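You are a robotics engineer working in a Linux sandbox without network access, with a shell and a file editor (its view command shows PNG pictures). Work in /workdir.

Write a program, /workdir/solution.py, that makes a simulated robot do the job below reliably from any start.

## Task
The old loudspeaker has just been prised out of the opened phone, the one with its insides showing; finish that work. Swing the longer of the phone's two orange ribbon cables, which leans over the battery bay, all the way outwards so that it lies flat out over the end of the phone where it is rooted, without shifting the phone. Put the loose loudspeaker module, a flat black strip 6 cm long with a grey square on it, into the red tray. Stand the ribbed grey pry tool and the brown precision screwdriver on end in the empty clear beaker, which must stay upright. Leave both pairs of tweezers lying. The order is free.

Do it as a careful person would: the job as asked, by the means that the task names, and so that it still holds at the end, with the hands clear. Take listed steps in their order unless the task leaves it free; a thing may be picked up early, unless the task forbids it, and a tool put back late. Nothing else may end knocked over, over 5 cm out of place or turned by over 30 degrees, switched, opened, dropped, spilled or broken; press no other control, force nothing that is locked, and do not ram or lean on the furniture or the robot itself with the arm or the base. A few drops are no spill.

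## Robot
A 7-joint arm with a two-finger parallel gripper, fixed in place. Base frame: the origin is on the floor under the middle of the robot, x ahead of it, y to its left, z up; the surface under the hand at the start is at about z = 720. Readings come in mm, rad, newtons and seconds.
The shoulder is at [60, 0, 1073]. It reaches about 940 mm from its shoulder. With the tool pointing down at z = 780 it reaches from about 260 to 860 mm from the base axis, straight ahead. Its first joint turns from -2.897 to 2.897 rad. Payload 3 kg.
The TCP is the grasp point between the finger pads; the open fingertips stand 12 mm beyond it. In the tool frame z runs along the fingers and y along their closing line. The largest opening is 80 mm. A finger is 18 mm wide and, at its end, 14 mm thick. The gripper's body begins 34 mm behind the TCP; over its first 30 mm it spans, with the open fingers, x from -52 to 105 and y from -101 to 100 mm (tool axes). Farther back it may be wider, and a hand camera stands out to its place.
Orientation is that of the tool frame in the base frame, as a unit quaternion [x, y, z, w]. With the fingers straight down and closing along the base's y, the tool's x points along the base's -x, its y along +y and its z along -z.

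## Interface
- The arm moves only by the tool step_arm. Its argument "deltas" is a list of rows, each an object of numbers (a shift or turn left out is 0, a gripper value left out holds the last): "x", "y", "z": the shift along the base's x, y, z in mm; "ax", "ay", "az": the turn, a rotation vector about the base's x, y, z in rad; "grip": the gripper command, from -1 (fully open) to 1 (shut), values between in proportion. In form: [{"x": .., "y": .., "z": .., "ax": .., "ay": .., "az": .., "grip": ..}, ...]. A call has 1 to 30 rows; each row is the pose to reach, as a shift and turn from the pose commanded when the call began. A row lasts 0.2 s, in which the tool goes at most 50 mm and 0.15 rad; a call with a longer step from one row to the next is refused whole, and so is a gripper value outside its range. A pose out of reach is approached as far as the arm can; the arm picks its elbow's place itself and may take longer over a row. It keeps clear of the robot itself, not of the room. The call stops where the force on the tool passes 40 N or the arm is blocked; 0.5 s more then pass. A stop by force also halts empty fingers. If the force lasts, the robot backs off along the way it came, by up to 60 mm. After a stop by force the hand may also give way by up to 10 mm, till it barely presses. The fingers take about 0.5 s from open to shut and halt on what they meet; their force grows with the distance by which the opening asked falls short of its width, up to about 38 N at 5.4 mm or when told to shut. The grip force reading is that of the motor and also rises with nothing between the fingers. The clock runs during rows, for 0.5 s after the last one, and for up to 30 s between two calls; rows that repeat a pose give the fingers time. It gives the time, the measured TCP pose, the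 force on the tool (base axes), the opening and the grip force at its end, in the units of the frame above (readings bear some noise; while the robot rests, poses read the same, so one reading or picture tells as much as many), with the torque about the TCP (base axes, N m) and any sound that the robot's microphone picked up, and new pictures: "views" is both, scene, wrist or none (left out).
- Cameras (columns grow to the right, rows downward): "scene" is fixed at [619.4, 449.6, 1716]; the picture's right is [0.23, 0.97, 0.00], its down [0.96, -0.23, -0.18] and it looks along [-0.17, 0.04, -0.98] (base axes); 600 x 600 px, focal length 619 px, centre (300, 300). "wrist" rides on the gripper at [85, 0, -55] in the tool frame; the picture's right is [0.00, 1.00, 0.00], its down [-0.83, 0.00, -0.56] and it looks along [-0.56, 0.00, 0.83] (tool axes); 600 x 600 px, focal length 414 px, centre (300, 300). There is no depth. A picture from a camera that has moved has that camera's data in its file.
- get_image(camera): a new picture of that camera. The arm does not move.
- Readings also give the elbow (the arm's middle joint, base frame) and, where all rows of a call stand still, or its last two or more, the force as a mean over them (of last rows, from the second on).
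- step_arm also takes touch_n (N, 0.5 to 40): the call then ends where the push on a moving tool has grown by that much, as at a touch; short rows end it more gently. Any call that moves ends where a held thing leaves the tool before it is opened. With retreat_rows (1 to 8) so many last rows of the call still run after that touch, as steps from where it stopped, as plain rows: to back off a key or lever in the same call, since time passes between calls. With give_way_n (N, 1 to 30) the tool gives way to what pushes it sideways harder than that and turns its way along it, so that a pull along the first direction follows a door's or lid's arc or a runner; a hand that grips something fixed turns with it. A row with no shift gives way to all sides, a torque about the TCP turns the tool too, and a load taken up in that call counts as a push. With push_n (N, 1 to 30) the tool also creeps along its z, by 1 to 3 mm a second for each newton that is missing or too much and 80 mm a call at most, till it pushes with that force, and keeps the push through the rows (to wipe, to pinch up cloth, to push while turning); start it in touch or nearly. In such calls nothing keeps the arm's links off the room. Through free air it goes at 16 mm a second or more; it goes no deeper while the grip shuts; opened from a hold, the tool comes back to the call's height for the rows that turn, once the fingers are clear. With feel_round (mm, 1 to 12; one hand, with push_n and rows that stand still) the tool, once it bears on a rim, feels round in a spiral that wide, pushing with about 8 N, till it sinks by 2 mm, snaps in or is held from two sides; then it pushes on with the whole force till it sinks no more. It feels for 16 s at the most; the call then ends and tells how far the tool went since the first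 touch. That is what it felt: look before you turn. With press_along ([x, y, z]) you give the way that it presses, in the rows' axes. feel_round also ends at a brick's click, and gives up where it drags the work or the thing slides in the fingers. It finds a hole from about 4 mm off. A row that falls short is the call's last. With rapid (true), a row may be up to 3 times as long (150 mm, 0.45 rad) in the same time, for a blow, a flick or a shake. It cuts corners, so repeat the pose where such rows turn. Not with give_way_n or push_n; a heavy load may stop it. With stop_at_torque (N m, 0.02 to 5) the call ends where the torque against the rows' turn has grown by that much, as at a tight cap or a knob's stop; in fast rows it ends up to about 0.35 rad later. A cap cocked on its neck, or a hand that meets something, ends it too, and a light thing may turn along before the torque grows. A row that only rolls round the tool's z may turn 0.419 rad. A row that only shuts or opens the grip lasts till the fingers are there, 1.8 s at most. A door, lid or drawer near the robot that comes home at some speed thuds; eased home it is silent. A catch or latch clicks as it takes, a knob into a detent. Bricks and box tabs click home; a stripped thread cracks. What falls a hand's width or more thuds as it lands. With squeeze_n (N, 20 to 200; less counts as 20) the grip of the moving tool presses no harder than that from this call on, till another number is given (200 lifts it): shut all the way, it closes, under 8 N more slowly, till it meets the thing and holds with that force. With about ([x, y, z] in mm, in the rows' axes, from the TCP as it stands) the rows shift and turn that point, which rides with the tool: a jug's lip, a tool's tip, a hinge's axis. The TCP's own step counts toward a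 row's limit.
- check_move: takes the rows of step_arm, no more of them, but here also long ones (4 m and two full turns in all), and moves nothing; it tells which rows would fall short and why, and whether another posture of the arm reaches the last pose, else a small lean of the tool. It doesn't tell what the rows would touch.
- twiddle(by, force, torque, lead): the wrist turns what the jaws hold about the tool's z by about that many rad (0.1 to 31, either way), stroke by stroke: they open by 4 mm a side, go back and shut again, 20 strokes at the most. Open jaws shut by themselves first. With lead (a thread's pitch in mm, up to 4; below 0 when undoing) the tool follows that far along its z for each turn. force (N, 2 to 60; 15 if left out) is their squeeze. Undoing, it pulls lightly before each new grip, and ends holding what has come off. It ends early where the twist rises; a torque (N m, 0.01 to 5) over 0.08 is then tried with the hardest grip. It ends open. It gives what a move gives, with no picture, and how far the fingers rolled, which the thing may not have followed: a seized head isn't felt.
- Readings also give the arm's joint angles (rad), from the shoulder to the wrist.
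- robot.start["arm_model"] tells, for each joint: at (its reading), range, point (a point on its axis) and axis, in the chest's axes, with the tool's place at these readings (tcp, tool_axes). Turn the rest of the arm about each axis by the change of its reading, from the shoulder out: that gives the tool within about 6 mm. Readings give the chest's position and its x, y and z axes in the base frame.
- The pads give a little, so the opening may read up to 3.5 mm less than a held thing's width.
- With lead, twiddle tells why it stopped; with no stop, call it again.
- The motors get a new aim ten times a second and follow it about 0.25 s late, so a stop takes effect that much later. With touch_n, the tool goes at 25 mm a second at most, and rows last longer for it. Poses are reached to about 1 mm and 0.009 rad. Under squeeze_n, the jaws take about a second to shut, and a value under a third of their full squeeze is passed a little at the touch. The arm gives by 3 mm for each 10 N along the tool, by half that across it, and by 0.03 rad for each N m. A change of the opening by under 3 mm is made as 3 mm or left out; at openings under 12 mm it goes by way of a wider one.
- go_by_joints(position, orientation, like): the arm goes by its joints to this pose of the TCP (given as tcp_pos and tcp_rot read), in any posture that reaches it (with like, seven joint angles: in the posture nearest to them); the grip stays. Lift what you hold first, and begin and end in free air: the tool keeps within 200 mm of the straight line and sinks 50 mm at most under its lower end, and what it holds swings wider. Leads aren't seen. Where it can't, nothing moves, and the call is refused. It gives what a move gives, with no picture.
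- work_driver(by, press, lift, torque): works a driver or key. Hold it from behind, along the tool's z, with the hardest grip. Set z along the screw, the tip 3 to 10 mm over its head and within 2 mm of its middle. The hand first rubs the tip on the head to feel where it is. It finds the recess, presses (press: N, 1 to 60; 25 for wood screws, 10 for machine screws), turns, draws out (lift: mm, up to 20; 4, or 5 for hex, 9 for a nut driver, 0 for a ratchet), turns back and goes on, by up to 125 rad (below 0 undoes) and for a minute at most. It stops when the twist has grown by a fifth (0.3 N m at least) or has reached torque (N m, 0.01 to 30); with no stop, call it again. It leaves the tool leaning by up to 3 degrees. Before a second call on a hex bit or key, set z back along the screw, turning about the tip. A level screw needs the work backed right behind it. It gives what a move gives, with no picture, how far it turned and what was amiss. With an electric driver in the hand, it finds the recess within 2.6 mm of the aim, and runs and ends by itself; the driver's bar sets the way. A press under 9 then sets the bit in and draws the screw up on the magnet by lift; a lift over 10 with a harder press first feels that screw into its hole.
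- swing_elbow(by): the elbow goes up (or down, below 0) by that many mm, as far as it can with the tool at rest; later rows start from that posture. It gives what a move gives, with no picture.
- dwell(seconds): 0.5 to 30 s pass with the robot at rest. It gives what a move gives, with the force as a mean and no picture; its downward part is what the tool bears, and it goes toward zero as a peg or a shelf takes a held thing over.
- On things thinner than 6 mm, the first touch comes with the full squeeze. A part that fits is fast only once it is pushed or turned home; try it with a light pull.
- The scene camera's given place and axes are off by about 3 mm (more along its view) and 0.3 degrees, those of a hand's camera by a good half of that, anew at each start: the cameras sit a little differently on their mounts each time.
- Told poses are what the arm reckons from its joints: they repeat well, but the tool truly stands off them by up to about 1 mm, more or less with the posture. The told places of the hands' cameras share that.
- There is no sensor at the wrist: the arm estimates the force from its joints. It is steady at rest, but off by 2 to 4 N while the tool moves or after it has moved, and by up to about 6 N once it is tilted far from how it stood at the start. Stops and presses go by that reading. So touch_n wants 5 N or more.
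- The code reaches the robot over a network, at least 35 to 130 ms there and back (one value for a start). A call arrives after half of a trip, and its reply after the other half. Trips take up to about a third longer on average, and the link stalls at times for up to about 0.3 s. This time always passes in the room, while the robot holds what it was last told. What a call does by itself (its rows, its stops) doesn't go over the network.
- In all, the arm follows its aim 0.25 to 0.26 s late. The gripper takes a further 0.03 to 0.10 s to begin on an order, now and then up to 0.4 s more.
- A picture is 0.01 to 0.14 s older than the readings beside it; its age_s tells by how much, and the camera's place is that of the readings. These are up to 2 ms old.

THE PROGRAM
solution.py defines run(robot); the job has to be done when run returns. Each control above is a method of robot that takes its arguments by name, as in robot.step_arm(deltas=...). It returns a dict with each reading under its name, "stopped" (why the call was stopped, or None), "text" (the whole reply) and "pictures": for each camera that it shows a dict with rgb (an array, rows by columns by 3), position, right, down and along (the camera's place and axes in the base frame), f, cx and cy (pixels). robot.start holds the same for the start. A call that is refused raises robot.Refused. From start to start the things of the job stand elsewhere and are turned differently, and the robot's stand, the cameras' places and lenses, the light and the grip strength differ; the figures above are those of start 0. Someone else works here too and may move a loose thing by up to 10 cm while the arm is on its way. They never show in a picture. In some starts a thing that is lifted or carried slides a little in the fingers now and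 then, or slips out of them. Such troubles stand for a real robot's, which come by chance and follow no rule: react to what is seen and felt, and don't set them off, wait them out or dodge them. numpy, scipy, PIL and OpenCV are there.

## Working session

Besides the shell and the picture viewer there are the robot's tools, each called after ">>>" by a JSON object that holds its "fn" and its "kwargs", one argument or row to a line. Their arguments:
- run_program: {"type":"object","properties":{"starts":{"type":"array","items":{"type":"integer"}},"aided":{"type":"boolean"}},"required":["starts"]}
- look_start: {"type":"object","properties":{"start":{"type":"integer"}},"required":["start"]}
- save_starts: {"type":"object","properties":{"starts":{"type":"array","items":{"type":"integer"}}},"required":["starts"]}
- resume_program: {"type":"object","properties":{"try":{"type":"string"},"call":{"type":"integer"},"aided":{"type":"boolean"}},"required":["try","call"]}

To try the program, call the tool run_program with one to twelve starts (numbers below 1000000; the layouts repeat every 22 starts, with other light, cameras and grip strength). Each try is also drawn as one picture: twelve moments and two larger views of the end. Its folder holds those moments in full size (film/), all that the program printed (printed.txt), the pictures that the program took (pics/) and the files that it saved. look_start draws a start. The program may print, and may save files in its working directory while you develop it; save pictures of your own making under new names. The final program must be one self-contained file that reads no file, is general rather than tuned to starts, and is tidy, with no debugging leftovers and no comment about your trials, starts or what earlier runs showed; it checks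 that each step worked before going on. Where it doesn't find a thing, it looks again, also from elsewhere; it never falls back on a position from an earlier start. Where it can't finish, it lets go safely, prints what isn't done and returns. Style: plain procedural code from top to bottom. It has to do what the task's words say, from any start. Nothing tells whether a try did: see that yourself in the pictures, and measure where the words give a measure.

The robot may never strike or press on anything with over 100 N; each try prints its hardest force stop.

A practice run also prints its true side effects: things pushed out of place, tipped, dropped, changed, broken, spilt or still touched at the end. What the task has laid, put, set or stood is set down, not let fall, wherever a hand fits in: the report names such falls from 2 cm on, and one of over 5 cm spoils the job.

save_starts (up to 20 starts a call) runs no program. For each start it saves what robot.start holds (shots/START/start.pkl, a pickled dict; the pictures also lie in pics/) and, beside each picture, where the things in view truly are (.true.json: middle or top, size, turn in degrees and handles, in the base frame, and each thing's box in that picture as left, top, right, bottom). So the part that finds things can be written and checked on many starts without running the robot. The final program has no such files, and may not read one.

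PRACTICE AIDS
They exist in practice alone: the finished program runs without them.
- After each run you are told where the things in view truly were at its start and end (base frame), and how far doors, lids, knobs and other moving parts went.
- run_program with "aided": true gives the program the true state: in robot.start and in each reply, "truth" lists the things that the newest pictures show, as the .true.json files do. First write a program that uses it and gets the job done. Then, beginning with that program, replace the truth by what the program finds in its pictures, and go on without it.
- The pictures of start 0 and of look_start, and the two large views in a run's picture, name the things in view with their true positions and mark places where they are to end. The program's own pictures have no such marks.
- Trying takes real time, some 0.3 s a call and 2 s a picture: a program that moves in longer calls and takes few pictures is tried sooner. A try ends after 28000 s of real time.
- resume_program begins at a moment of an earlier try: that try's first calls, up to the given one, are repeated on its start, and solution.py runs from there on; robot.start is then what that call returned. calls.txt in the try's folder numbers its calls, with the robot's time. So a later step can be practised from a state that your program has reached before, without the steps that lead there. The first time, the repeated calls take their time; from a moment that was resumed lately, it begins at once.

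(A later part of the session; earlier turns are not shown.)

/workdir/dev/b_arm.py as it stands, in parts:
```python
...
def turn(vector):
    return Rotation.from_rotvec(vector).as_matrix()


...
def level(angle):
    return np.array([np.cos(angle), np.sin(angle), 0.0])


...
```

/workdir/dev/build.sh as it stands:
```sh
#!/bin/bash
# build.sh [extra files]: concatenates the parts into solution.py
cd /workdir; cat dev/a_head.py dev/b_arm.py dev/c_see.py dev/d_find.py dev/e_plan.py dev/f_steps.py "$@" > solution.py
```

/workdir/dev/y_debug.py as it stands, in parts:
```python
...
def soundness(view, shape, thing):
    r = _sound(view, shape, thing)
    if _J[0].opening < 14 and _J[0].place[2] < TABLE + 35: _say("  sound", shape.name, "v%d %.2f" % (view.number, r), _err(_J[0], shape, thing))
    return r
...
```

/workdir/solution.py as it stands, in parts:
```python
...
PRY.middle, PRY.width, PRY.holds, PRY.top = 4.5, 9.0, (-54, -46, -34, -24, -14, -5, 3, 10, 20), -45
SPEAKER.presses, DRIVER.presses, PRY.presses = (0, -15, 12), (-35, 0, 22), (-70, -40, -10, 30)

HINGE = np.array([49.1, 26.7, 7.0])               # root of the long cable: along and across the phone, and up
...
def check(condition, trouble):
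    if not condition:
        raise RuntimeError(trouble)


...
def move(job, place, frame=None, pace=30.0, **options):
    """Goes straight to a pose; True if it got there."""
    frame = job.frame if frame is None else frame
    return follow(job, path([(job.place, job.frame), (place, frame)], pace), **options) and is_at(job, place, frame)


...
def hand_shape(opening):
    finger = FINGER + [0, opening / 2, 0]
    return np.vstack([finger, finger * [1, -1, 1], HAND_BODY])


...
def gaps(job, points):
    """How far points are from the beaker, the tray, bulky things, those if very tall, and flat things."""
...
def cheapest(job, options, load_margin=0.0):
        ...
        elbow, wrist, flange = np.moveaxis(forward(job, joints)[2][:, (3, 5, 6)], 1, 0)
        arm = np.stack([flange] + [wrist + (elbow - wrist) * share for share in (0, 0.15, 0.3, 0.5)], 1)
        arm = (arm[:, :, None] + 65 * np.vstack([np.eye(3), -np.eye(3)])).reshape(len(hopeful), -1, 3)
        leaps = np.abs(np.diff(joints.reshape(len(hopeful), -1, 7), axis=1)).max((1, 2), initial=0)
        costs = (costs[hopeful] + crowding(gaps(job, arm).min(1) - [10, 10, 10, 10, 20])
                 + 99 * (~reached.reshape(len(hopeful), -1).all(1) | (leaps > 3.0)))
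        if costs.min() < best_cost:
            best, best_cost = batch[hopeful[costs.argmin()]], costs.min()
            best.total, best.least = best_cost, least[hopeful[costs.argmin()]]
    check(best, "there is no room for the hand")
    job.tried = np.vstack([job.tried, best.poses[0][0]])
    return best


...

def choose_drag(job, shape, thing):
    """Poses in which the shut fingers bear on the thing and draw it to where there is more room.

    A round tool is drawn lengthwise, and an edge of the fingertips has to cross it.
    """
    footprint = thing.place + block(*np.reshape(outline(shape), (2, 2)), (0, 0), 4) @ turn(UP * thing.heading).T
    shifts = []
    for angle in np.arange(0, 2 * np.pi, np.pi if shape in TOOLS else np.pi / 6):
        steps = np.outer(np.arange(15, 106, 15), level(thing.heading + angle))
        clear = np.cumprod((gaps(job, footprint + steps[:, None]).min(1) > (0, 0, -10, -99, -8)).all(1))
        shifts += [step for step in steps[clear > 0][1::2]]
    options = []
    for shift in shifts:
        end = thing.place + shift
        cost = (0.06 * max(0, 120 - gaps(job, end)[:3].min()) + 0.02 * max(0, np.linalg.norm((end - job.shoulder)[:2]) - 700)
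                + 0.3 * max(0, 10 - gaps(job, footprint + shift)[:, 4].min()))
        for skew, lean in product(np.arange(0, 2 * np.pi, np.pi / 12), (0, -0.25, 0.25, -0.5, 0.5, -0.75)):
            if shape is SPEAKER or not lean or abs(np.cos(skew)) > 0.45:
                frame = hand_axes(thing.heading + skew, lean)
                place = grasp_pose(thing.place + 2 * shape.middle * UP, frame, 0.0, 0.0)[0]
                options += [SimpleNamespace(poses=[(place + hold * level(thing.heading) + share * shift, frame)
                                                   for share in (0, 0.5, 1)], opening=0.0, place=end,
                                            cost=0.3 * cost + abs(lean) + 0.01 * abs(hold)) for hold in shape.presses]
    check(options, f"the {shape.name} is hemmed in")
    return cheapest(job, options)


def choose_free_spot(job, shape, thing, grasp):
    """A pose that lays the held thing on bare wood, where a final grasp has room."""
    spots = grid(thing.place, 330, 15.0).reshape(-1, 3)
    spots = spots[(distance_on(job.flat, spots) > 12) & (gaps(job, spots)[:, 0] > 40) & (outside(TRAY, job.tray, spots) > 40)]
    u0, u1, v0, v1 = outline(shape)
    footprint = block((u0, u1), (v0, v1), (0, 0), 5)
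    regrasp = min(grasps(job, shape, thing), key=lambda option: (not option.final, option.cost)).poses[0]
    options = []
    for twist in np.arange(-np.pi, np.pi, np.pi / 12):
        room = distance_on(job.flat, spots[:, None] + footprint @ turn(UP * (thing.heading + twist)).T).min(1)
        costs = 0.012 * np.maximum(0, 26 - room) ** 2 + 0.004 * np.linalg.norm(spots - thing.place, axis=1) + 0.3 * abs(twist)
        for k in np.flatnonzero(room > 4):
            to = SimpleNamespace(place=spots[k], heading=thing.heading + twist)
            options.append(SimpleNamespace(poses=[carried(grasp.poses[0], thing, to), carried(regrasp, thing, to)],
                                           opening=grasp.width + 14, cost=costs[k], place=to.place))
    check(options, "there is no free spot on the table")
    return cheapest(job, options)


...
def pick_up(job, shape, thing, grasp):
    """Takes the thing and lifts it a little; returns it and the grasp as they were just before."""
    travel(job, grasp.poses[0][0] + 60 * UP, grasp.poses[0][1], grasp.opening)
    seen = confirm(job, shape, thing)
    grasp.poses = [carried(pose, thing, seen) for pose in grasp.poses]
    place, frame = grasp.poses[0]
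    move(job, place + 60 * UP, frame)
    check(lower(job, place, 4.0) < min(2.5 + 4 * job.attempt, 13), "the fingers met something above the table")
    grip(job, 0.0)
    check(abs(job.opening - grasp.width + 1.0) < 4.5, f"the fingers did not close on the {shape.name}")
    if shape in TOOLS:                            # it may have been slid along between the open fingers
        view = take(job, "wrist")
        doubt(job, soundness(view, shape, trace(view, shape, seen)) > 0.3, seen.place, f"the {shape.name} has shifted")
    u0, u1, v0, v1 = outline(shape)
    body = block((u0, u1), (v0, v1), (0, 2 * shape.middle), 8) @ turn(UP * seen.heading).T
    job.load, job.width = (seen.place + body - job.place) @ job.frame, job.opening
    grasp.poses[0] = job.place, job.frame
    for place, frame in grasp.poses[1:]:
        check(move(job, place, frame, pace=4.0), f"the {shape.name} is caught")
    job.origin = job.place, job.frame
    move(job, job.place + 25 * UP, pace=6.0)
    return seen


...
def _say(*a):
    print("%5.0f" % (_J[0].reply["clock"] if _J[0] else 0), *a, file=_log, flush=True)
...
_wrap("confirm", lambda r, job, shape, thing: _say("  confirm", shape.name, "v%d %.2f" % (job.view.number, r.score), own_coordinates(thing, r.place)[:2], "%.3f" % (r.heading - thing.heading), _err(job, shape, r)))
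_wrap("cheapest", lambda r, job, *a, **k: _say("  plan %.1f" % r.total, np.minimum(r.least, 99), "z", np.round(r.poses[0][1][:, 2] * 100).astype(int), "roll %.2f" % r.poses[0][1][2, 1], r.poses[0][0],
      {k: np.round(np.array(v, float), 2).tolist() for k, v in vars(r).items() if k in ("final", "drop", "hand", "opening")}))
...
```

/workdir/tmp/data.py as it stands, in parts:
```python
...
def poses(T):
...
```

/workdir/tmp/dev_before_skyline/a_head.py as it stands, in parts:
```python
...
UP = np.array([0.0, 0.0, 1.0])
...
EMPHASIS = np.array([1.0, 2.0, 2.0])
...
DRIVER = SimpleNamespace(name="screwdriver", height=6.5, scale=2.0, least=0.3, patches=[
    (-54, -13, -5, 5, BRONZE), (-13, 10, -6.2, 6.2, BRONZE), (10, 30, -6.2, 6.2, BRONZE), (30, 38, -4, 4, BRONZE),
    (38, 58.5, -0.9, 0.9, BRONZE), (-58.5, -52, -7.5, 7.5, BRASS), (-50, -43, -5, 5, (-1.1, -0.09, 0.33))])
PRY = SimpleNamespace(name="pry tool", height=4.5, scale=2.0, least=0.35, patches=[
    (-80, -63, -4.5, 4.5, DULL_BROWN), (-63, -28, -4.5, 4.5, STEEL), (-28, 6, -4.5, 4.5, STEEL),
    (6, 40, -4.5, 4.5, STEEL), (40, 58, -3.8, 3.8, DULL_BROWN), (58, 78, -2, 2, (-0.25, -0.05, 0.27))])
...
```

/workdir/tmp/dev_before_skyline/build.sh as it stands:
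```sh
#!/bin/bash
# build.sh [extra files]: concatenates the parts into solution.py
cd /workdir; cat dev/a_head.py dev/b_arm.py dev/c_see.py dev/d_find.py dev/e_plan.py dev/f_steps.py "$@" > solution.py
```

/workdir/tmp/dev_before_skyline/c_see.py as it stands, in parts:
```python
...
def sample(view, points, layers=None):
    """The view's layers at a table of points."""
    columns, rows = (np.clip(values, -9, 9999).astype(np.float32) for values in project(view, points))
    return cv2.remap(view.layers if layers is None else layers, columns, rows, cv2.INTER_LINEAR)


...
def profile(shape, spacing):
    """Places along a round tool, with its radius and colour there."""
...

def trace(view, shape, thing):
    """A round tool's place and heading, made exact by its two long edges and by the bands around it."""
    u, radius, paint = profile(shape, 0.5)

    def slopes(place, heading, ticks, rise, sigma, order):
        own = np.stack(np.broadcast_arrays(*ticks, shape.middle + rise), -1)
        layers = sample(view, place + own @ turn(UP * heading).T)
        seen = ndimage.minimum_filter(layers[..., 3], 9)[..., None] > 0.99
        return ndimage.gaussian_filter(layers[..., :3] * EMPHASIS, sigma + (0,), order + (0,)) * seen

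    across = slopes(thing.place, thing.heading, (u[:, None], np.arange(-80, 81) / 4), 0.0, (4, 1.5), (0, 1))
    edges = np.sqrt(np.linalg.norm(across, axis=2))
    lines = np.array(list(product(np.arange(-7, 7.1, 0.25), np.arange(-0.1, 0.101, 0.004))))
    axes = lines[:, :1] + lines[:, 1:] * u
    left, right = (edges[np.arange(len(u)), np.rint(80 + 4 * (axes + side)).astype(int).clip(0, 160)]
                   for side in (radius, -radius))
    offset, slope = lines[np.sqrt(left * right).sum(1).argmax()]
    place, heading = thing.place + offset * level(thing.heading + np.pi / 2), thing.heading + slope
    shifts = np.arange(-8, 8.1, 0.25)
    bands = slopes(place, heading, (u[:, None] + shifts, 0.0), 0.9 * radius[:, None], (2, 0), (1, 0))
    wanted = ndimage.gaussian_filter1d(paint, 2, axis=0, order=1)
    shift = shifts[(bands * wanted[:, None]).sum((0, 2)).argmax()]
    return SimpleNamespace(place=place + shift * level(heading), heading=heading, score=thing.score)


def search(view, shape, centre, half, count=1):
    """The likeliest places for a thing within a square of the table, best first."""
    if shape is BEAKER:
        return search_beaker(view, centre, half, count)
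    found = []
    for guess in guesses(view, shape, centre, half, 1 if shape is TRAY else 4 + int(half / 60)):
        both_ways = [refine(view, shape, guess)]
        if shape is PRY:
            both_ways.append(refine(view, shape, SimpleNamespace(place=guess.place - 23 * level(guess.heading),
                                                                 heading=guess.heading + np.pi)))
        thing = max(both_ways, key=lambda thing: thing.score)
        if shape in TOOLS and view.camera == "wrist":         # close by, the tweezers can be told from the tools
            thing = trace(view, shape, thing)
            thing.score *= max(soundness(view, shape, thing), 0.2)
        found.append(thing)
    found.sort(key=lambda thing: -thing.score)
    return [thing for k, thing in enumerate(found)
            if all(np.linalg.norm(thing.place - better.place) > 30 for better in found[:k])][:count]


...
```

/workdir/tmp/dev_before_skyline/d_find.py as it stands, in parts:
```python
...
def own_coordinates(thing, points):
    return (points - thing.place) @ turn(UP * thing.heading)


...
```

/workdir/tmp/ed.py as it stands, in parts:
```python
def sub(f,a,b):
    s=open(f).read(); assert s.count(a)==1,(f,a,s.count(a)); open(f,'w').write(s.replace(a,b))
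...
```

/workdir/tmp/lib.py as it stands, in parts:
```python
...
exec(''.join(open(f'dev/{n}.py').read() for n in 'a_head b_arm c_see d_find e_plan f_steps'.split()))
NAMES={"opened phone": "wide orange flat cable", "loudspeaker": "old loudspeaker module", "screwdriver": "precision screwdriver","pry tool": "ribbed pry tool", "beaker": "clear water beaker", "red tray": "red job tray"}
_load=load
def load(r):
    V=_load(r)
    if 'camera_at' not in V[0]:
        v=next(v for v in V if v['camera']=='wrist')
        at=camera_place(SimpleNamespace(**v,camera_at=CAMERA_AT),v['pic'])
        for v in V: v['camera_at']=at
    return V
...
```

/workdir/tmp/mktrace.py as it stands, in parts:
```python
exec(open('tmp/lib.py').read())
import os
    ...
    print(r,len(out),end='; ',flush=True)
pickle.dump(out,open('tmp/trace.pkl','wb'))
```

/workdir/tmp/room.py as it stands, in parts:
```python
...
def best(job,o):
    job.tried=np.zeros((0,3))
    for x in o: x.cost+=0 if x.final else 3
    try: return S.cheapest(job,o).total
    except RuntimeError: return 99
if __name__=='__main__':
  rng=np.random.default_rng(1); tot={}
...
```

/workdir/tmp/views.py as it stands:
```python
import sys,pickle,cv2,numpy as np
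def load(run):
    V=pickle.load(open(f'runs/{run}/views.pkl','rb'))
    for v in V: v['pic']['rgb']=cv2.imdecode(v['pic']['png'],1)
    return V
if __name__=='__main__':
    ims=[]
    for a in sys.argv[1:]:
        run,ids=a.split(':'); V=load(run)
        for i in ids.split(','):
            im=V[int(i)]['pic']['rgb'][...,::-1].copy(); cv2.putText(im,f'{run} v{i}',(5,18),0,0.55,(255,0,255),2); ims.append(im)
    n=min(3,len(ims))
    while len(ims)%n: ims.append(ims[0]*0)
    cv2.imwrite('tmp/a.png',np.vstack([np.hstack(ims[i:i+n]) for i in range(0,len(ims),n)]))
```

```bash
cd /workdir && cat > tmp/evtrace.py <<'E'
exec(open('tmp/lib.py').read())
D=pickle.load(open('tmp/trace.pkl','rb'))
def evaluate(fn,label,names=('screwdriver','pry tool'),show=25):
    for name in names:
        shape=DRIVER if name=='screwdriver' else PRY
        E=[];bad=[]
        for d in D:
            if d['name']!=name: continue
            view=SimpleNamespace(**vars(d['view'])); view.layers=view.layers.astype(np.float32)
            tr=fn(view,shape,d['rf']); o=own_coordinates(d['t'],tr.place); a=tr.heading-d['t'].heading
            s=soundness(view,shape,tr)
            E.append((o[0],o[1],a,s,d['h']))
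            if abs(o[1])>2.5 or abs(a)>0.035 or abs(o[0])>4: bad.append('%s:%d h%.0f [%.1f %.1f] %.3f s%.2f'%(d['run'].replace('start',''),d['i'],d['h'],o[0],o[1],a,s))
        E=np.array(E); ok=(abs(E[:,1])<2.5)&(abs(E[:,2])<0.035)&(abs(E[:,0])<4)
        print(label,name,len(E),'bad',len(bad),'mean',E[ok,:3].mean(0),'std',E[ok,:3].std(0)*[1,1,57],'sound<.5: %d'%(E[ok,3]<0.4).sum())
        print('   ',' | '.join(bad[:show]),flush=True)
if __name__=='__main__':
    for f in sys.argv[1:]: exec(open(f).read())
E
echo "evaluate(trace,'now',show=60)" > tmp/t0.py; time python3 tmp/evtrace.py tmp/t0.py
```

```text
now screwdriver 471 bad 70 mean [ 1.03  0.14 -0.  ] std [0.68 0.71 0.44] sound<.5: 0
    010_6:2 h266 [0.1 6.1] -0.044 s0.00 | 010_7:6 h269 [2.1 6.9] -0.038 s0.00 | 010_7:14 h269 [2.2 7.2] -0.033 s0.00 | 011_10:2 h262 [1.8 5.9] 0.104 s0.55 | 011_10:13 h262 [2.3 5.2] 0.004 s0.71 | 011_15:2 h265 [0.6 3.9] -0.006 s0.00 | 011_15:13 h265 [0.6 3.8] 0.005 s0.72 | 011_18:2 h269 [2.7 5.2] 0.013 s0.02 | 012_20:2 h267 [1.9 7.6] -0.010 s0.00 | 012_20:7 h268 [-2.1 12.8] 0.118 s0.00 | 015_22:2 h273 [1.8 3.7] -0.001 s0.75 | 015_24:32 h267 [1.8 -5.7] -0.121 s0.19 | 015_24:34 h267 [1.8 -6.6] -0.125 s0.00 | 015_25:27 h266 [15.2 0.0] -0.006 s0.93 | 015_25:28 h269 [0.8 4.8] 0.105 s0.09 | 015_25:33 h129 [3.9 2.7] -0.061 s0.19 | 015_25:56 h113 [-8.6 -1.8] 0.028 s0.75 | 017_41:2 h267 [-0.1 7.8] -0.038 s0.00 | 017_42:2 h267 [1.5 7.1] -0.025 s0.00 | 017_43:2 h268 [-0.1 3.5] -0.000 s1.00 | 017_44:2 h266 [0.0 14.4] 0.098 s0.00 | 017_46:17 h74 [-0.3 0.5] -0.065 s0.42 | 017_48:2 h266 [1.0 4.9] -0.046 s0.00 | 017_49:2 h262 [0.9 3.7] 0.007 s0.81 | 017_49:15 h67 [-11.2 -0.6] -0.001 s0.56 | 017_50:2 h265 [-3.4 -0.6] -0.287 s0.58 | 028_53:2 h269 [1.1 6.5] 0.034 s0.27 | 028_53:13 h72 [-6.8 2.4] -0.032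 s0.42 | 028_53:14 h269 [-5.9 4.6] -0.065 s0.89 | 028_59:2 h263 [0.7 6.6] -0.004 s0.00 | 028_59:21 h68 [2.6 6.1] -0.092 s0.42 | 028_59:22 h265 [-5.3 3.8] -0.069 s0.30 | 028_59:25 h264 [-5.2 4.2] -0.066 s0.30 | 028_59:33 h265 [2.5 7.0] -0.014 s0.00 | 028_59:42 h264 [1.0 5.5] 0.003 s0.01 | 028_59:43 h264 [1.3 2.6] -0.012 s1.00 | 028_59:44 h268 [-7.3 3.1] -0.022 s0.75 | 028_59:48 h265 [-5.2 3.9] -0.065 s0.07 | 028_59:50 h263 [-5.7 5.6] -0.028 s0.18 | 028_59:58 h264 [-5.0 3.9] -0.067 s0.32 | 028_59:67 h264 [-5.8 4.1] -0.067 s0.41 | 028_59:68 h264 [0.5 2.6] -0.015 s1.00 | 028_59:69 h267 [7.3 2.6] -0.022 s1.00 | 028_59:73 h265 [1.9 6.8] -0.020 s0.00 | 028_59:74 h262 [1.9 3.6] -0.046 s0.00 | 028_59:82 h265 [1.0 6.2] 0.004 s0.00 | 028_59:91 h264 [-5.3 4.1] -0.067 s0.39 | 028_59:93 h268 [-0.2 2.8] -0.020 s1.00 | 028_59:97 h264 [1.3 6.1] -0.016 s0.00 | 028_59:100 h264 [2.6 7.0] -0.024 s0.00 | 028_59:107 h263 [1.5 6.5] -0.018 s0.00 | 028_59:116 h265 [-6.0 4.0] -0.063 s0.67 | 028_59:117 h172 [-6.0 4.8] -0.066 s0.05 | 028_59:118 h263 [0.7 2.8] -0.014 s1.00 | 028_59:119 h268 [-3.9 3.6] -0.010 s0.75 | 028_59:123 h264 [0.9 5.9] 0.007 s0.27 | 028_59:124 h263 [2.0 5.0] -0.059 s0.40 | 028_59:132 h264 [1.3 5.9] 0.005 s0.27 | 028_59:140 h263 [6.6 7.2] -0.026 s0.16 | 028_59:141 h264 [1.1 2.9] -0.016 s1.00
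now pry tool 528 bad 27 mean [ 0.71 -0.2   0.  ] std [0.93 0.78 0.37] sound<.5: 3
    009_2:16 h133 [4.1 -4.7] 0.007 s0.42 | 011_11:12 h131 [3.8 -3.4] 0.004 s0.56 | 011_12:17 h267 [0.2 1.6] 0.069 s0.00 | 011_13:13 h126 [2.4 -3.5] -0.008 s0.56 | 011_15:12 h130 [2.1 -2.8] 0.004 s0.56 | 011_18:12 h133 [3.0 -3.3] 0.000 s0.56 | 015_25:65 h266 [-0.6 -2.8] 0.043 s0.00 | 015_25:75 h271 [1.4 -3.9] -0.004 s0.00 | 015_25:81 h270 [1.3 -4.2] -0.004 s0.00 | 015_25:87 h271 [1.6 -3.9] -0.002 s0.00 | 015_25:93 h270 [1.6 -3.6] -0.003 s0.00 | 015_25:99 h271 [1.6 -3.8] -0.004 s0.00 | 015_25:106 h270 [1.2 -3.5] -0.001 s0.00 | 015_26:29 h266 [1.1 2.6] 0.007 s1.00 | 017_40:20 h133 [2.6 -2.5] -0.002 s0.56 | 017_41:16 h132 [0.3 -2.9] -0.121 s0.00 | 017_43:22 h33 [-4.1 -0.6] -0.002 s0.42 | 017_44:22 h29 [-5.1 0.9] -0.009 s0.42 | 017_47:12 h127 [3.0 -2.7] 0.001 s0.56 | 017_48:12 h130 [3.2 -3.1] -0.009 s0.56 | 017_51:16 h129 [3.2 -2.9] 0.001 s0.56 | 028_53:12 h132 [-0.5 -0.7] -0.108 s0.00 | 028_54:22 h29 [-5.1 0.6] -0.016 s0.42 | 028_56:30 h23 [4.3 -1.0] 0.006 s0.00 | 028_59:66 h264 [1.3 6.9] 0.109 s0.00 | 028_59:140 h263 [1.4 -4.8] -0.091 s0.00 | 028_62:16 h128 [3.0 -2.5] -0.003 s0.56
real	1m6.531s
user	0m54.959s
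sys	0m11.640s
```

```bash
cd /workdir && cat > tmp/feat.py <<'E'
exec(open('tmp/lib.py').read())
D=pickle.load(open('tmp/trace.pkl','rb'))
lines = np.array(list(product(np.arange(-9, 9.1, 0.5), np.arange(-0.12, 0.121, 0.008))))
out=[]
for d in D:
    shape=DRIVER if d['name']=='screwdriver' else PRY
    view=SimpleNamespace(**vars(d['view'])); view.layers=view.layers.astype(np.float32)
    thing=d['rf']; u,radius,paint=profile(shape,0.5)
    own=np.stack(np.broadcast_arrays(u[:,None],np.arange(-100,101)/4,shape.middle),-1)
    layers=sample(view,thing.place+own@turn(UP*thing.heading).T)
    seen=(ndimage.minimum_filter(layers[...,3],9)>0.99)
    col=layers[...,:3]*EMPHASIS
    g=ndimage.gaussian_filter(col,(4,1.5,0),(0,1,0))*seen[...,None]
    sm=ndimage.gaussian_filter(col,(2,2,0))
    gu=ndimage.gaussian_filter(col,(2,3,0),(1,0,0))*seen[...,None]
    axes=lines[:,:1]+lines[:,1:]*u
    def at(img,side): return img[np.arange(len(u)),np.rint(100+4*(axes+side)).astype(int).clip(0,200)]
    e=np.sqrt(np.linalg.norm(g,axis=2))
    F={}
    F['edge']=np.sqrt(at(e,radius)*at(e,-radius)).mean(1)
    ec=np.sqrt(np.linalg.norm(g[...,1:],axis=2))
    F['chroma']=np.sqrt(at(ec,radius)*at(ec,-radius)).mean(1)
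    sq=lambda x:np.sign(x)*np.sqrt(abs(x))
    F['bluein']=(at(sq(g[...,2]),-radius)-at(sq(g[...,2]),radius)).mean(1)
    F['darkin']=(at(sq(g[...,0]),radius)-at(sq(g[...,0]),-radius)).mean(1)
    F['darkmin']=np.minimum(at(sq(g[...,0]),radius),-at(sq(g[...,0]),-radius)).mean(1)
    thick=radius>3
    L=sm[...,0]*seen
    F['ridge']=(np.clip(at(L,0)-np.maximum(at(L,.85*radius),at(L,-.85*radius)),-.2,.2)*at(seen,0))[:,thick].mean(1)
    F['ridge2']=(np.clip(at(L,0)-(at(L,.85*radius)+at(L,-.85*radius))/2,-.3,.3)*at(seen,0))[:,thick].mean(1)
    F['round']=(at(sq(g[...,0]),-.6*radius)-at(sq(g[...,0]),.6*radius))[:,thick].mean(1)
    wanted=ndimage.gaussian_filter1d(paint,2,axis=0,order=1)
    b=[]
    prof=sum(at(gu,k*radius) for k in (-.6,0,.6))/3
    for s in range(-12,13,2): b.append((np.roll(prof,-s,1)*wanted).sum((1,2)))
    F['bands']=np.max(b,0)
    F['fit']=-sum((np.linalg.norm((at(sm,k*radius)-paint)[...,1:],axis=2)*at(seen,0)).mean(1) for k in (-.7,0,.7))/3
    F['busy']=sum(np.sqrt(np.linalg.norm(at(gu,k*radius),axis=2)).mean(1) for k in (-.7,0,.7))/3
    o=own_coordinates(thing,d['t'].place); a=d['t'].heading-thing.heading
    err=np.maximum(*[abs(lines[:,0]+lines[:,1]*x-(o[1]+a*(x-o[0]))) for x in (-45,35)])
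    out.append(dict(run=d['run'],i=d['i'],name=d['name'],h=d['h'],F={k:x.astype(np.float32) for k,x in F.items()},err=err.astype(np.float32)))
pickle.dump(out,open('tmp/feat.pkl','wb'))
E
time python3 tmp/feat.py
cat > tmp/featfit.py <<'E'
import pickle,numpy as np,itertools
from scipy import optimize
from scipy.special import logsumexp
D=pickle.load(open('tmp/feat.pkl','rb'))
np.set_printoptions(precision=2,suppress=True)
for name in ('screwdriver','pry tool'):
    S=[d for d in D if d['name']==name and d['err'].min()<1]
    keys=list(S[0]['F']); X=np.array([[d['F'][k] for k in keys] for d in S]).transpose(0,2,1); X-=X.mean(1,keepdims=True); E=np.array([d['err'] for d in S])
    sd=X.std((0,1)); X/=sd
    def fit(ks):
        x=X[...,ks]; good=np.where(E<1.8,0,-1e3)
        def f(w):
            s=x@w; a=logsumexp(s,1); b=logsumexp(s+good,1)
            return (a-b).mean()+1e-3*w@w, np.einsum('nl,nlk->k',np.exp(s-a[:,None])-np.exp(s+good-b[:,None]),x)/len(x)+2e-3*w
        r=optimize.minimize(f,np.ones(len(ks))*.5,jac=True,method='L-BFGS-B'); e=E[np.arange(len(E)),(x@r.x).argmax(1)]
        return r.fun,(e>3).sum(),np.median(e),r.x/sd[ks]
    ks=[0]; print(name,len(S),'edge',fit(ks))
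    for step in range(4):
        R=sorted([(fit(ks+[k]),k) for k in range(len(keys)) if k not in ks],key=lambda t:t[0][0])
        print('  ',' | '.join('%s %.2f %d'%(keys[k],r[0],r[1]) for r,k in R[:6])); ks.append(R[0][1]); w=R[0][0][3]; print([keys[k] for k in ks],w/w[0],R[0][0][1:3])
E
time python3 tmp/featfit.py
```

```text
screwdriver 469 edge (np.float64(1.113732616453736), np.int64(72), np.float32(0.7782039), array([133.81]))
   round 0.44 20 | bands 0.62 32 | ridge2 0.63 28 | fit 0.67 38 | ridge 0.72 32 | chroma 0.80 34
['edge', 'round'] [1.   0.37] (np.int64(20), np.float32(0.7200165))
   bands 0.30 7 | fit 0.31 6 | darkin 0.36 15 | darkmin 0.38 20 | ridge2 0.39 15 | busy 0.41 21
['edge', 'round', 'bands'] [1.   0.34 0.82] (np.int64(7), np.float32(0.72265756))
   bluein 0.28 10 | fit 0.29 7 | ridge 0.29 7 | darkmin 0.29 7 | busy 0.30 7 | darkin 0.30 7
['edge', 'round', 'bands', 'bluein'] [1.   0.33 0.95 0.13] (np.int64(10), np.float32(0.7118997))
   darkmin 0.27 9 | darkin 0.27 7 | fit 0.28 8 | ridge 0.28 9 | busy 0.28 9 | chroma 0.28 9
['edge', 'round', 'bands', 'bluein', 'darkmin'] [1.   0.33 0.93 0.23 0.2 ] (np.int64(9), np.float32(0.69575673))
pry tool 528 edge (np.float64(0.44422502159417215), np.int64(17), np.float32(0.7617695), array([147.87]))
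   fit 0.33 5 | bluein 0.35 6 | darkin 0.36 5 | chroma 0.37 11 | bands 0.37 9 | busy 0.37 11
['edge', 'fit'] [1.   0.21] (np.int64(5), np.float32(0.72852355))
   darkin 0.31 2 | bands 0.33 5 | ridge 0.33 5 | chroma 0.33 6 | bluein 0.33 5 | busy 0.33 4
['edge', 'fit', 'darkin'] [ 1.    0.17 -0.09] (np.int64(2), np.float32(0.7465334))
   darkmin 0.28 3 | bands 0.30 2 | chroma 0.31 3 | round 0.31 5 | busy 0.31 1 | ridge2 0.31 2
['edge', 'fit', 'darkin', 'darkmin'] [ 1.    0.18 -0.28  0.38] (np.int64(3), np.float32(0.7346832))
   chroma 0.27 4 | bands 0.27 2 | bluein 0.27 3 | round 0.27 3 | ridge2 0.28 3 | busy 0.28 3
['edge', 'fit', 'darkin', 'darkmin', 'chroma'] [ 1.    0.28 -0.58  0.9   1.09] (np.int64(4), np.float32(0.73654854))
real	5m5.087s
user	4m47.255s
sys	0m17.671s

real	0m48.727s
user	1m27.062s
sys	0m0.577s
```

```bash
cd /workdir && cat > tmp/featfit2.py <<'E'
import pickle,numpy as np
D=pickle.load(open('tmp/feat.pkl','rb'))
for name in ('screwdriver','pry tool'):
    S=[d for d in D if d['name']==name and d['err'].min()<1]
    print(name)
    for a in (0,.15,.25,.35,.5):
        row=[]
        for b in (0,.15,.3,.45,.6):
            e=np.array([d['err'][(d['F']['edge']+a*d['F']['round']+b*d['F']['fit']).argmax()] for d in S])
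            row.append('%3d/%3d/%.2f'%((e>3).sum(),(e>2).sum(),np.mean(e[e<3])))
        print('  round',a,*row)
    a,b=.3,.35
    print([(d['run'],d['i'],int(d['h']),round(float(e),1)) for d in S for e in [d['err'][(d['F']['edge']+a*d['F']['round']+b*d['F']['fit']).argmax()]] if e>3])
E
python3 tmp/featfit2.py
```

```text
screwdriver
  round 0  72/ 86/0.80  54/ 68/0.82  42/ 62/0.85  41/ 63/0.86  38/ 61/0.87
  round 0.15  26/ 39/0.79  17/ 29/0.81   8/ 26/0.84   8/ 29/0.85   9/ 29/0.86
  round 0.25  21/ 32/0.79  11/ 27/0.81   5/ 27/0.85   6/ 27/0.86   9/ 30/0.86
  round 0.35  20/ 31/0.79  11/ 26/0.82   9/ 24/0.83   8/ 23/0.84   9/ 24/0.85
  round 0.5  22/ 32/0.79  15/ 27/0.80  10/ 23/0.82   8/ 22/0.83  10/ 23/0.84
[('009_start2', 6, 269, 3.2), ('012_start20', 7, 267, 16.6), ('017_start43', 2, 267, 3.1), ('028_start53', 13, 72, 5.3), ('028_start59', 21, 68, 3.2), ('028_start61', 17, 67, 12.7)]
pry tool
  round 0  17/ 49/0.88   6/ 35/0.86   5/ 34/0.87   6/ 35/0.87   6/ 35/0.87
  round 0.15  13/ 47/0.88  11/ 45/0.88  11/ 42/0.87  10/ 39/0.87   9/ 40/0.87
  round 0.25  12/ 48/0.89  12/ 48/0.88  10/ 47/0.89  10/ 46/0.88  10/ 42/0.87
  round 0.35  14/ 50/0.89  12/ 50/0.89  12/ 49/0.88  10/ 48/0.89  10/ 47/0.88
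  round 0.5  14/ 51/0.89  13/ 52/0.89  11/ 51/0.89  11/ 50/0.89  11/ 48/0.89
[('009_start2', 16, 132, 5.5), ('011_start11', 12, 130, 3.7), ('011_start13', 13, 126, 3.9), ('011_start15', 12, 129, 3.2), ('011_start18', 12, 133, 3.3), ('012_start21', 12, 132, 3.3), ('015_start24', 33, 267, 3.2), ('017_start47', 12, 126, 3.3), ('017_start51', 16, 129, 3.1), ('028_start56', 30, 23, 4.5), ('028_start62', 18, 264, 3.1)]
```

```bash
cd /workdir && cp -r dev tmp/dev_028 && cat > tmp/e1.py <<'E'
exec(open('tmp/ed.py').read())
s=open(C).read()
a=s.index('def trace('); b=s.index('def search(')
new='''def trace(view, shape, thing):
    """A round tool's place and heading, made exact by its two long edges and by the bands around it.

    Its colour and its rounded shading tell it from its shadow.
    """
    u, radius, paint = profile(shape, 0.5)
    lines = np.array(list(product(np.arange(-9, 9.1, 0.25), np.arange(-0.12, 0.121, 0.004))))
    axes = lines[:, :1] + lines[:, 1:] * u

    def filtered(place, heading, ticks, rise, sigma, order):
        own = np.stack(np.broadcast_arrays(*ticks, shape.middle + rise), -1)
        layers = sample(view, place + own @ turn(UP * heading).T)
        seen = ndimage.minimum_filter(layers[..., 3], 9)[..., None] > 0.99
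        return ndimage.gaussian_filter(layers[..., :3] * EMPHASIS, sigma + (0,), order + (0,)) * seen

    def beside(image, share):
        return image[np.arange(len(u)), np.rint(100 + 4 * (axes + share * radius)).astype(int).clip(0, 200)]

    colours, slopes = (filtered(thing.place, thing.heading, (u[:, None], np.arange(-100, 101) / 4), 0.0, (4, 1.5), order)
                       for order in ((0, 0), (0, 1)))
    edges = np.linalg.norm(slopes, axis=2) ** 0.25
    shading = np.sign(slopes[..., 0]) * np.sqrt(np.abs(slopes[..., 0]))
    misfit = np.linalg.norm((colours - paint[:, None])[..., 1:], axis=2)
    scores = (beside(edges, -1) * beside(edges, 1) + 0.25 * (beside(shading, -0.6) - beside(shading, 0.6))
              - 0.08 * sum(beside(misfit, share) for share in (-0.7, 0, 0.7)))
    offset, slope = lines[scores.sum(1).argmax()]
    place, heading = thing.place + offset * level(thing.heading + np.pi / 2), thing.heading + slope
    shifts = np.arange(-8, 8.1, 0.25)
    bands = filtered(place, heading, (u[:, None] + shifts, 0.0), 0.9 * radius[:, None], (2, 0), (1, 0))
    wanted = ndimage.gaussian_filter1d(paint, 2, axis=0, order=1)
    shift = shifts[(bands * wanted[:, None]).sum((0, 2)).argmax()]
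    return SimpleNamespace(place=place + shift * level(heading), heading=heading, score=thing.score)


'''
open(C,'w').write(s[:a]+new+s[b:])
E
cat tmp/ed.py; python3 tmp/e1.py; time python3 tmp/evtrace.py tmp/t0.py
```

```text
def sub(f,a,b):
    s=open(f).read(); assert s.count(a)==1,(f,a,s.count(a)); open(f,'w').write(s.replace(a,b))
H,B,C,D,E,F=[f'/workdir/dev/{n}.py' for n in 'a_head b_arm c_see d_find e_plan f_steps'.split()]
Y='/workdir/dev/y_debug.py'
now screwdriver 471 bad 35 mean [ 0.97  0.14 -0.  ] std [0.81 0.74 0.56] sound<.5: 1
    009_2:6 h269 [1.7 -2.9] -0.001 s1.00 | 011_10:2 h262 [-2.0 14.8] -0.028 s0.00 | 011_11:2 h267 [-3.1 14.1] 0.044 s0.00 | 012_20:7 h268 [-6.4 15.4] -0.014 s0.00 | 015_22:15 h121 [-9.9 0.0] 0.046 s0.75 | 015_25:19 h113 [-10.3 -0.8] 0.034 s0.75 | 015_25:27 h266 [15.2 0.0] -0.006 s0.93 | 015_25:56 h113 [-4.6 0.1] -0.032 s0.75 | 015_28:54 h117 [-9.2 -0.4] 0.032 s0.75 | 017_40:24 h118 [-3.7 0.1] 0.040 s0.75 | 017_41:20 h115 [-9.5 -0.5] 0.033 s0.75 | 017_42:17 h115 [0.8 -0.2] 0.035 s0.75 | 017_44:2 h266 [-5.0 16.3] 0.030 s0.00 | 017_44:16 h113 [-10.3 -1.3] 0.023 s0.75 | 017_46:17 h74 [-0.0 0.8] -0.045 s0.42 | 017_46:20 h118 [-7.5 -1.3] 0.047 s0.75 | 017_46:36 h114 [-6.8 -0.3] 0.022 s0.75 | 017_46:44 h118 [9.3 -0.0] 0.015 s1.00 | 017_49:15 h67 [-19.4 -1.7] 0.043 s0.56 | 017_50:2 h265 [-0.5 -11.9] -0.291 s0.16 | 017_50:16 h114 [9.9 0.5] 0.025 s1.00 | 028_53:13 h72 [-7.0 -3.7] 0.080 s0.42 | 028_53:23 h116 [-10.7 0.5] 0.025 s0.74 | 028_54:16 h114 [-10.2 -0.6] 0.018 s0.75 | 028_56:16 h109 [-7.2 -0.7] 0.031 s0.75 | 028_59:21 h68 [2.1 -2.0] 0.048 s0.42 | 028_59:44 h268 [8.7 0.3] -0.018 s1.00 | 028_59:69 h267 [7.9 0.5] -0.030 s1.00 | 028_59:119 h268 [11.9 0.4] -0.018 s1.00 | 028_59:142 h267 [12.5 0.6] -0.031 s1.00 | 028_59:157 h267 [12.1 0.5]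 -0.024 s1.00 | 028_59:162 h264 [-7.3 1.0] -0.028 s0.56 | 028_59:171 h111 [-5.1 0.6] 0.033 s0.75 | 028_61:2 h263 [-5.8 16.2] 0.042 s0.00 | 028_61:20 h110 [-10.1 -0.1] 0.034 s0.75
now pry tool 528 bad 22 mean [ 0.7  -0.23  0.  ] std [0.92 0.77 0.38] sound<.5: 1
    009_2:16 h133 [4.1 -5.5] -0.005 s0.42 | 010_4:12 h130 [1.9 -2.5] -0.001 s0.56 | 011_10:12 h126 [2.8 -2.7] -0.007 s0.56 | 011_11:12 h131 [3.8 -3.4] 0.004 s0.56 | 011_13:13 h126 [2.4 -3.5] -0.004 s0.56 | 011_15:12 h130 [2.1 -2.8] 0.004 s0.56 | 011_18:12 h133 [3.0 -3.3] 0.000 s0.56 | 012_21:12 h133 [2.6 -2.9] -0.007 s0.56 | 015_24:12 h130 [1.9 -2.9] -0.001 s0.56 | 015_24:33 h268 [1.2 -2.7] -0.009 s0.75 | 017_40:20 h133 [2.6 -2.8] -0.002 s0.56 | 017_43:22 h33 [-4.1 -0.6] -0.002 s0.42 | 017_44:22 h29 [-5.1 0.9] -0.009 s0.42 | 017_47:12 h127 [2.8 -3.0] 0.001 s0.56 | 017_48:12 h130 [3.2 -3.1] -0.009 s0.56 | 017_51:16 h129 [3.2 -2.9] 0.001 s0.56 | 028_54:22 h29 [-5.1 0.6] -0.016 s0.42 | 028_55:17 h129 [3.3 -2.7] 0.002 s0.56 | 028_56:30 h23 [4.3 -1.0] 0.006 s0.00 | 028_58:12 h130 [1.5 -2.9] -0.003 s0.56 | 028_59:66 h264 [0.1 2.6] 0.037 s0.42 | 028_62:16 h128 [3.0 -2.5] -0.003 s0.56
real	2m26.825s
user	2m5.436s
sys	0m21.447s
```

```bash
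cd /workdir && cat > tmp/e1.py <<'E'
exec(open('tmp/ed.py').read())
sub(C,'''    scores = (beside(edges, -1) * beside(edges, 1) + 0.25 * (beside(shading, -0.6) - beside(shading, 0.6))
              - 0.08 * sum(beside(misfit, share) for share in (-0.7, 0, 0.7)))
    offset, slope = lines[scores.sum(1).argmax()]
''','''    sharpness = (beside(edges, -1) * beside(edges, 1)).sum(1)
    looks = (3 * (beside(shading, -0.6) - beside(shading, 0.6)) - sum(beside(misfit, k) for k in (-0.7, 0, 0.7))).sum(1)
    rough = axes[(sharpness + 0.08 * looks).argmax()]
    offset, slope = lines[(sharpness * (np.abs(axes - rough).max(1) < 3)).argmax()]
''')
E
python3 tmp/e1.py; time python3 tmp/evtrace.py tmp/t0.py
```

```text
now screwdriver 471 bad 33 mean [ 1.   0.2 -0. ] std [0.68 0.76 0.46] sound<.5: 0
    010_7:14 h269 [1.4 2.6] 0.011 s0.99 | 011_10:2 h262 [-4.0 14.5] 0.020 s0.00 | 011_11:2 h267 [-1.1 13.6] 0.076 s0.00 | 012_20:2 h267 [2.2 3.1] 0.014 s0.50 | 012_20:7 h268 [-6.4 15.2] -0.026 s0.00 | 015_22:2 h273 [1.8 3.7] -0.001 s0.75 | 015_25:27 h266 [15.2 0.0] -0.006 s0.93 | 015_25:28 h269 [1.1 2.1] 0.045 s0.11 | 015_25:33 h129 [1.8 0.5] -0.045 s1.00 | 017_41:2 h267 [0.4 3.2] 0.006 s1.00 | 017_43:2 h268 [-0.1 3.5] -0.000 s1.00 | 017_44:2 h266 [-2.7 15.7] 0.070 s0.00 | 017_46:17 h74 [-0.6 2.1] -0.045 s0.42 | 017_49:2 h262 [0.9 3.7] 0.007 s0.81 | 017_49:15 h67 [-19.5 -1.0] 0.007 s0.56 | 017_50:2 h265 [-0.6 -12.1] -0.299 s0.17 | 028_53:2 h269 [1.2 2.8] -0.002 s0.98 | 028_53:13 h72 [-7.0 -2.6] 0.060 s0.42 | 028_59:2 h263 [1.2 2.6] 0.024 s0.92 | 028_59:21 h68 [2.2 -0.5] 0.040 s0.42 | 028_59:43 h264 [1.3 2.6] -0.012 s1.00 | 028_59:44 h268 [-7.3 3.1] -0.022 s0.75 | 028_59:69 h267 [7.3 2.6] -0.022 s1.00 | 028_59:93 h268 [-0.2 2.8] -0.020 s1.00 | 028_59:118 h263 [0.7 2.8] -0.014 s1.00 | 028_59:119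 h268 [-3.9 3.4] -0.018 s0.75 | 028_59:141 h264 [1.1 2.9] -0.016 s1.00 | 028_59:142 h267 [12.6 2.9] -0.019 s1.00 | 028_59:153 h264 [1.0 3.1] -0.012 s1.00 | 028_59:156 h263 [-0.4 3.3] -0.020 s0.75 | 028_59:157 h267 [12.5 3.0] -0.016 s1.00 | 028_61:2 h263 [-3.6 15.9] 0.074 s0.00 | 028_61:15 h265 [0.0 2.9] -0.007 s1.00
now pry tool 528 bad 16 mean [ 0.73 -0.22  0.  ] std [0.93 0.77 0.38] sound<.5: 1
    009_2:16 h133 [4.1 -4.7] 0.007 s0.42 | 011_11:12 h131 [3.8 -3.4] 0.004 s0.56 | 011_13:13 h126 [2.4 -3.5] -0.008 s0.56 | 011_15:12 h130 [2.1 -2.8] 0.004 s0.56 | 011_18:12 h133 [3.0 -3.3] 0.000 s0.56 | 015_26:29 h266 [1.1 2.6] 0.007 s1.00 | 017_40:20 h133 [2.6 -2.5] -0.002 s0.56 | 017_43:22 h33 [-4.1 -0.6] -0.002 s0.42 | 017_44:22 h29 [-5.1 0.9] -0.009 s0.42 | 017_47:12 h127 [3.0 -2.7] 0.001 s0.56 | 017_48:12 h130 [3.2 -3.1] -0.009 s0.56 | 017_51:16 h129 [3.2 -2.9] 0.001 s0.56 | 028_54:22 h29 [-5.1 0.6] -0.016 s0.42 | 028_56:30 h23 [4.3 -1.0] 0.006 s0.00 | 028_59:66 h264 [-0.2 3.1] 0.041 s0.42 | 028_62:16 h128 [3.0 -2.5] -0.003 s0.56
real	3m37.553s
user	3m3.228s
sys	0m30.888s
```

```bash
cd /workdir && rm -f tmp/trace.pkl tmp/feat.pkl && cat > tmp/e1.py <<'E'
exec(open('tmp/ed.py').read())
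s=open(E).read(); a=s.index('def choose_drag('); b=s.index('def choose_free_spot(')
open('tmp/choose_drag.txt','w').write(s[a:b]); open(E,'w').write(s[:a]+s[b:])
sub(H,'SPEAKER.presses, DRIVER.presses, PRY.presses = (0, -15, 12), (-35, 0, 22), (-70, -40, -10, 30)\n','')
sub(F,'''    grasp.poses[0] = job.place, job.frame
    for place, frame in grasp.poses[1:]:
        check(move(job, place, frame, pace=4.0), f"the {shape.name} is caught")
    job.origin = job.place, job.frame
''','''    job.origin = grasp.poses[0] = job.place, job.frame
    for place, frame in grasp.poses[1:]:
        check(move(job, place, frame, pace=4.0), f"the {shape.name} is caught")
        job.origin = job.place, job.frame
''')
sub(E,'''            best.total, best.least = best_cost, least[hopeful[costs.argmin()]]
''','')
sub(Y,'''_say("  plan %.1f" % r.total, np.minimum(r.least, 99), "z",''','''_say("  plan %.1f" % r.cost, np.minimum(np.min([gaps(job, p + hand_shape(r.opening) @ f.T).min(0) for p, f in r.poses], 0), 99), "z",''')
E
python3 tmp/e1.py; dev/build.sh; awk 'length>120 {print FILENAME":"FNR": "length": "$0}' dev/[a-f]_*.py; python3 -m pyflakes solution.py 2>&1 | head; python3 -m pycodestyle --max-line-length=120 solution.py 2>&1 | head -5
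```

```text
dev/b_arm.py:133: 122:     return np.select([beaker | bulky & unproven, bulky, rim], [CEILING, TABLE + 88, TABLE + TRAY_HEIGHT + 10], TABLE + 35)
dev/b_arm.py:170: 121:     check(is_at(job, place, frame) or move(job, place, frame, pace=5.0, touch_n=12), "the hand did not get to its place")
dev/c_see.py:173: 123:     masks = [mask for mask in ((parts == k) & (weight > 0.5) & (seen > 0.9) for k in range(parts.max() + 1)) if mask.any()]
dev/c_see.py:231: 121:     colours, slopes = (filtered(thing.place, thing.heading, (u[:, None], np.arange(-100, 101) / 4), 0.0, (4, 1.5), order)
dev/d_find.py:81: 122:     """Whatever is broader than a phone, or out of sight, is taken to stand high, except past a bare edge of the bench."""
dev/d_find.py:98: 126:     hull = cv2.fillConvexPoly(np.zeros(mask.shape, np.uint8), cv2.convexHull(np.argwhere(bench)[:, ::-1].astype(np.int32)), 1)
dev/e_plan.py:28: 124:     repeats = (np.linalg.norm(np.array([option.poses[0][0] for option in options])[:, None] - job.tried, axis=2) < 7).sum(1)
dev/e_plan.py:42: 123:             least = np.minimum(least, gaps(job, places[:, :1, None] + job.load @ to_base[:, :1]).min((1, 2)) - load_margin)
dev/e_plan.py:128: 126:     spots = spots[(distance_on(job.flat, spots) > 12) & (gaps(job, spots)[:, 0] > 40) & (outside(TRAY, job.tray, spots) > 40)]
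dev/e_plan.py:135: 126:         costs = 0.012 * np.maximum(0, 26 - room) ** 2 + 0.004 * np.linalg.norm(spots - thing.place, axis=1) + 0.3 * abs(twist)
dev/e_plan.py:145: 121:     """A pose that lays the held loudspeaker on the tray's floor, best one that the hand can come to low over the rim."""
dev/e_plan.py:147: 123:     for along, across, twist in product((0, -25, 25, -55, 55), (0, -25, 25, -50, 50), np.arange(0, 2 * np.pi, np.pi / 12)):
dev/e_plan.py:204: 121:     for lean, roll, spin, extra in product((0.7, 0.58, 0.46, 0.34), (0, -0.2, 0.2, -0.4, 0.4), (0, -0.4, 0.4, -0.8, 0.8),
dev/f_steps.py:119: 121:     check(seen.score > shape.least and outside(TRAY, job.tray, seen.place) < -10, f"the {shape.name} is not in the tray")
dev/f_steps.py:131: 126:     doubt(job, walls_show(take(job, "wrist"), job.beaker) > 0.3, job.beaker.place, "the beaker does not show around the tool")
python3.13: No module named pyflakes
python3.13: No module named pycodestyle
```

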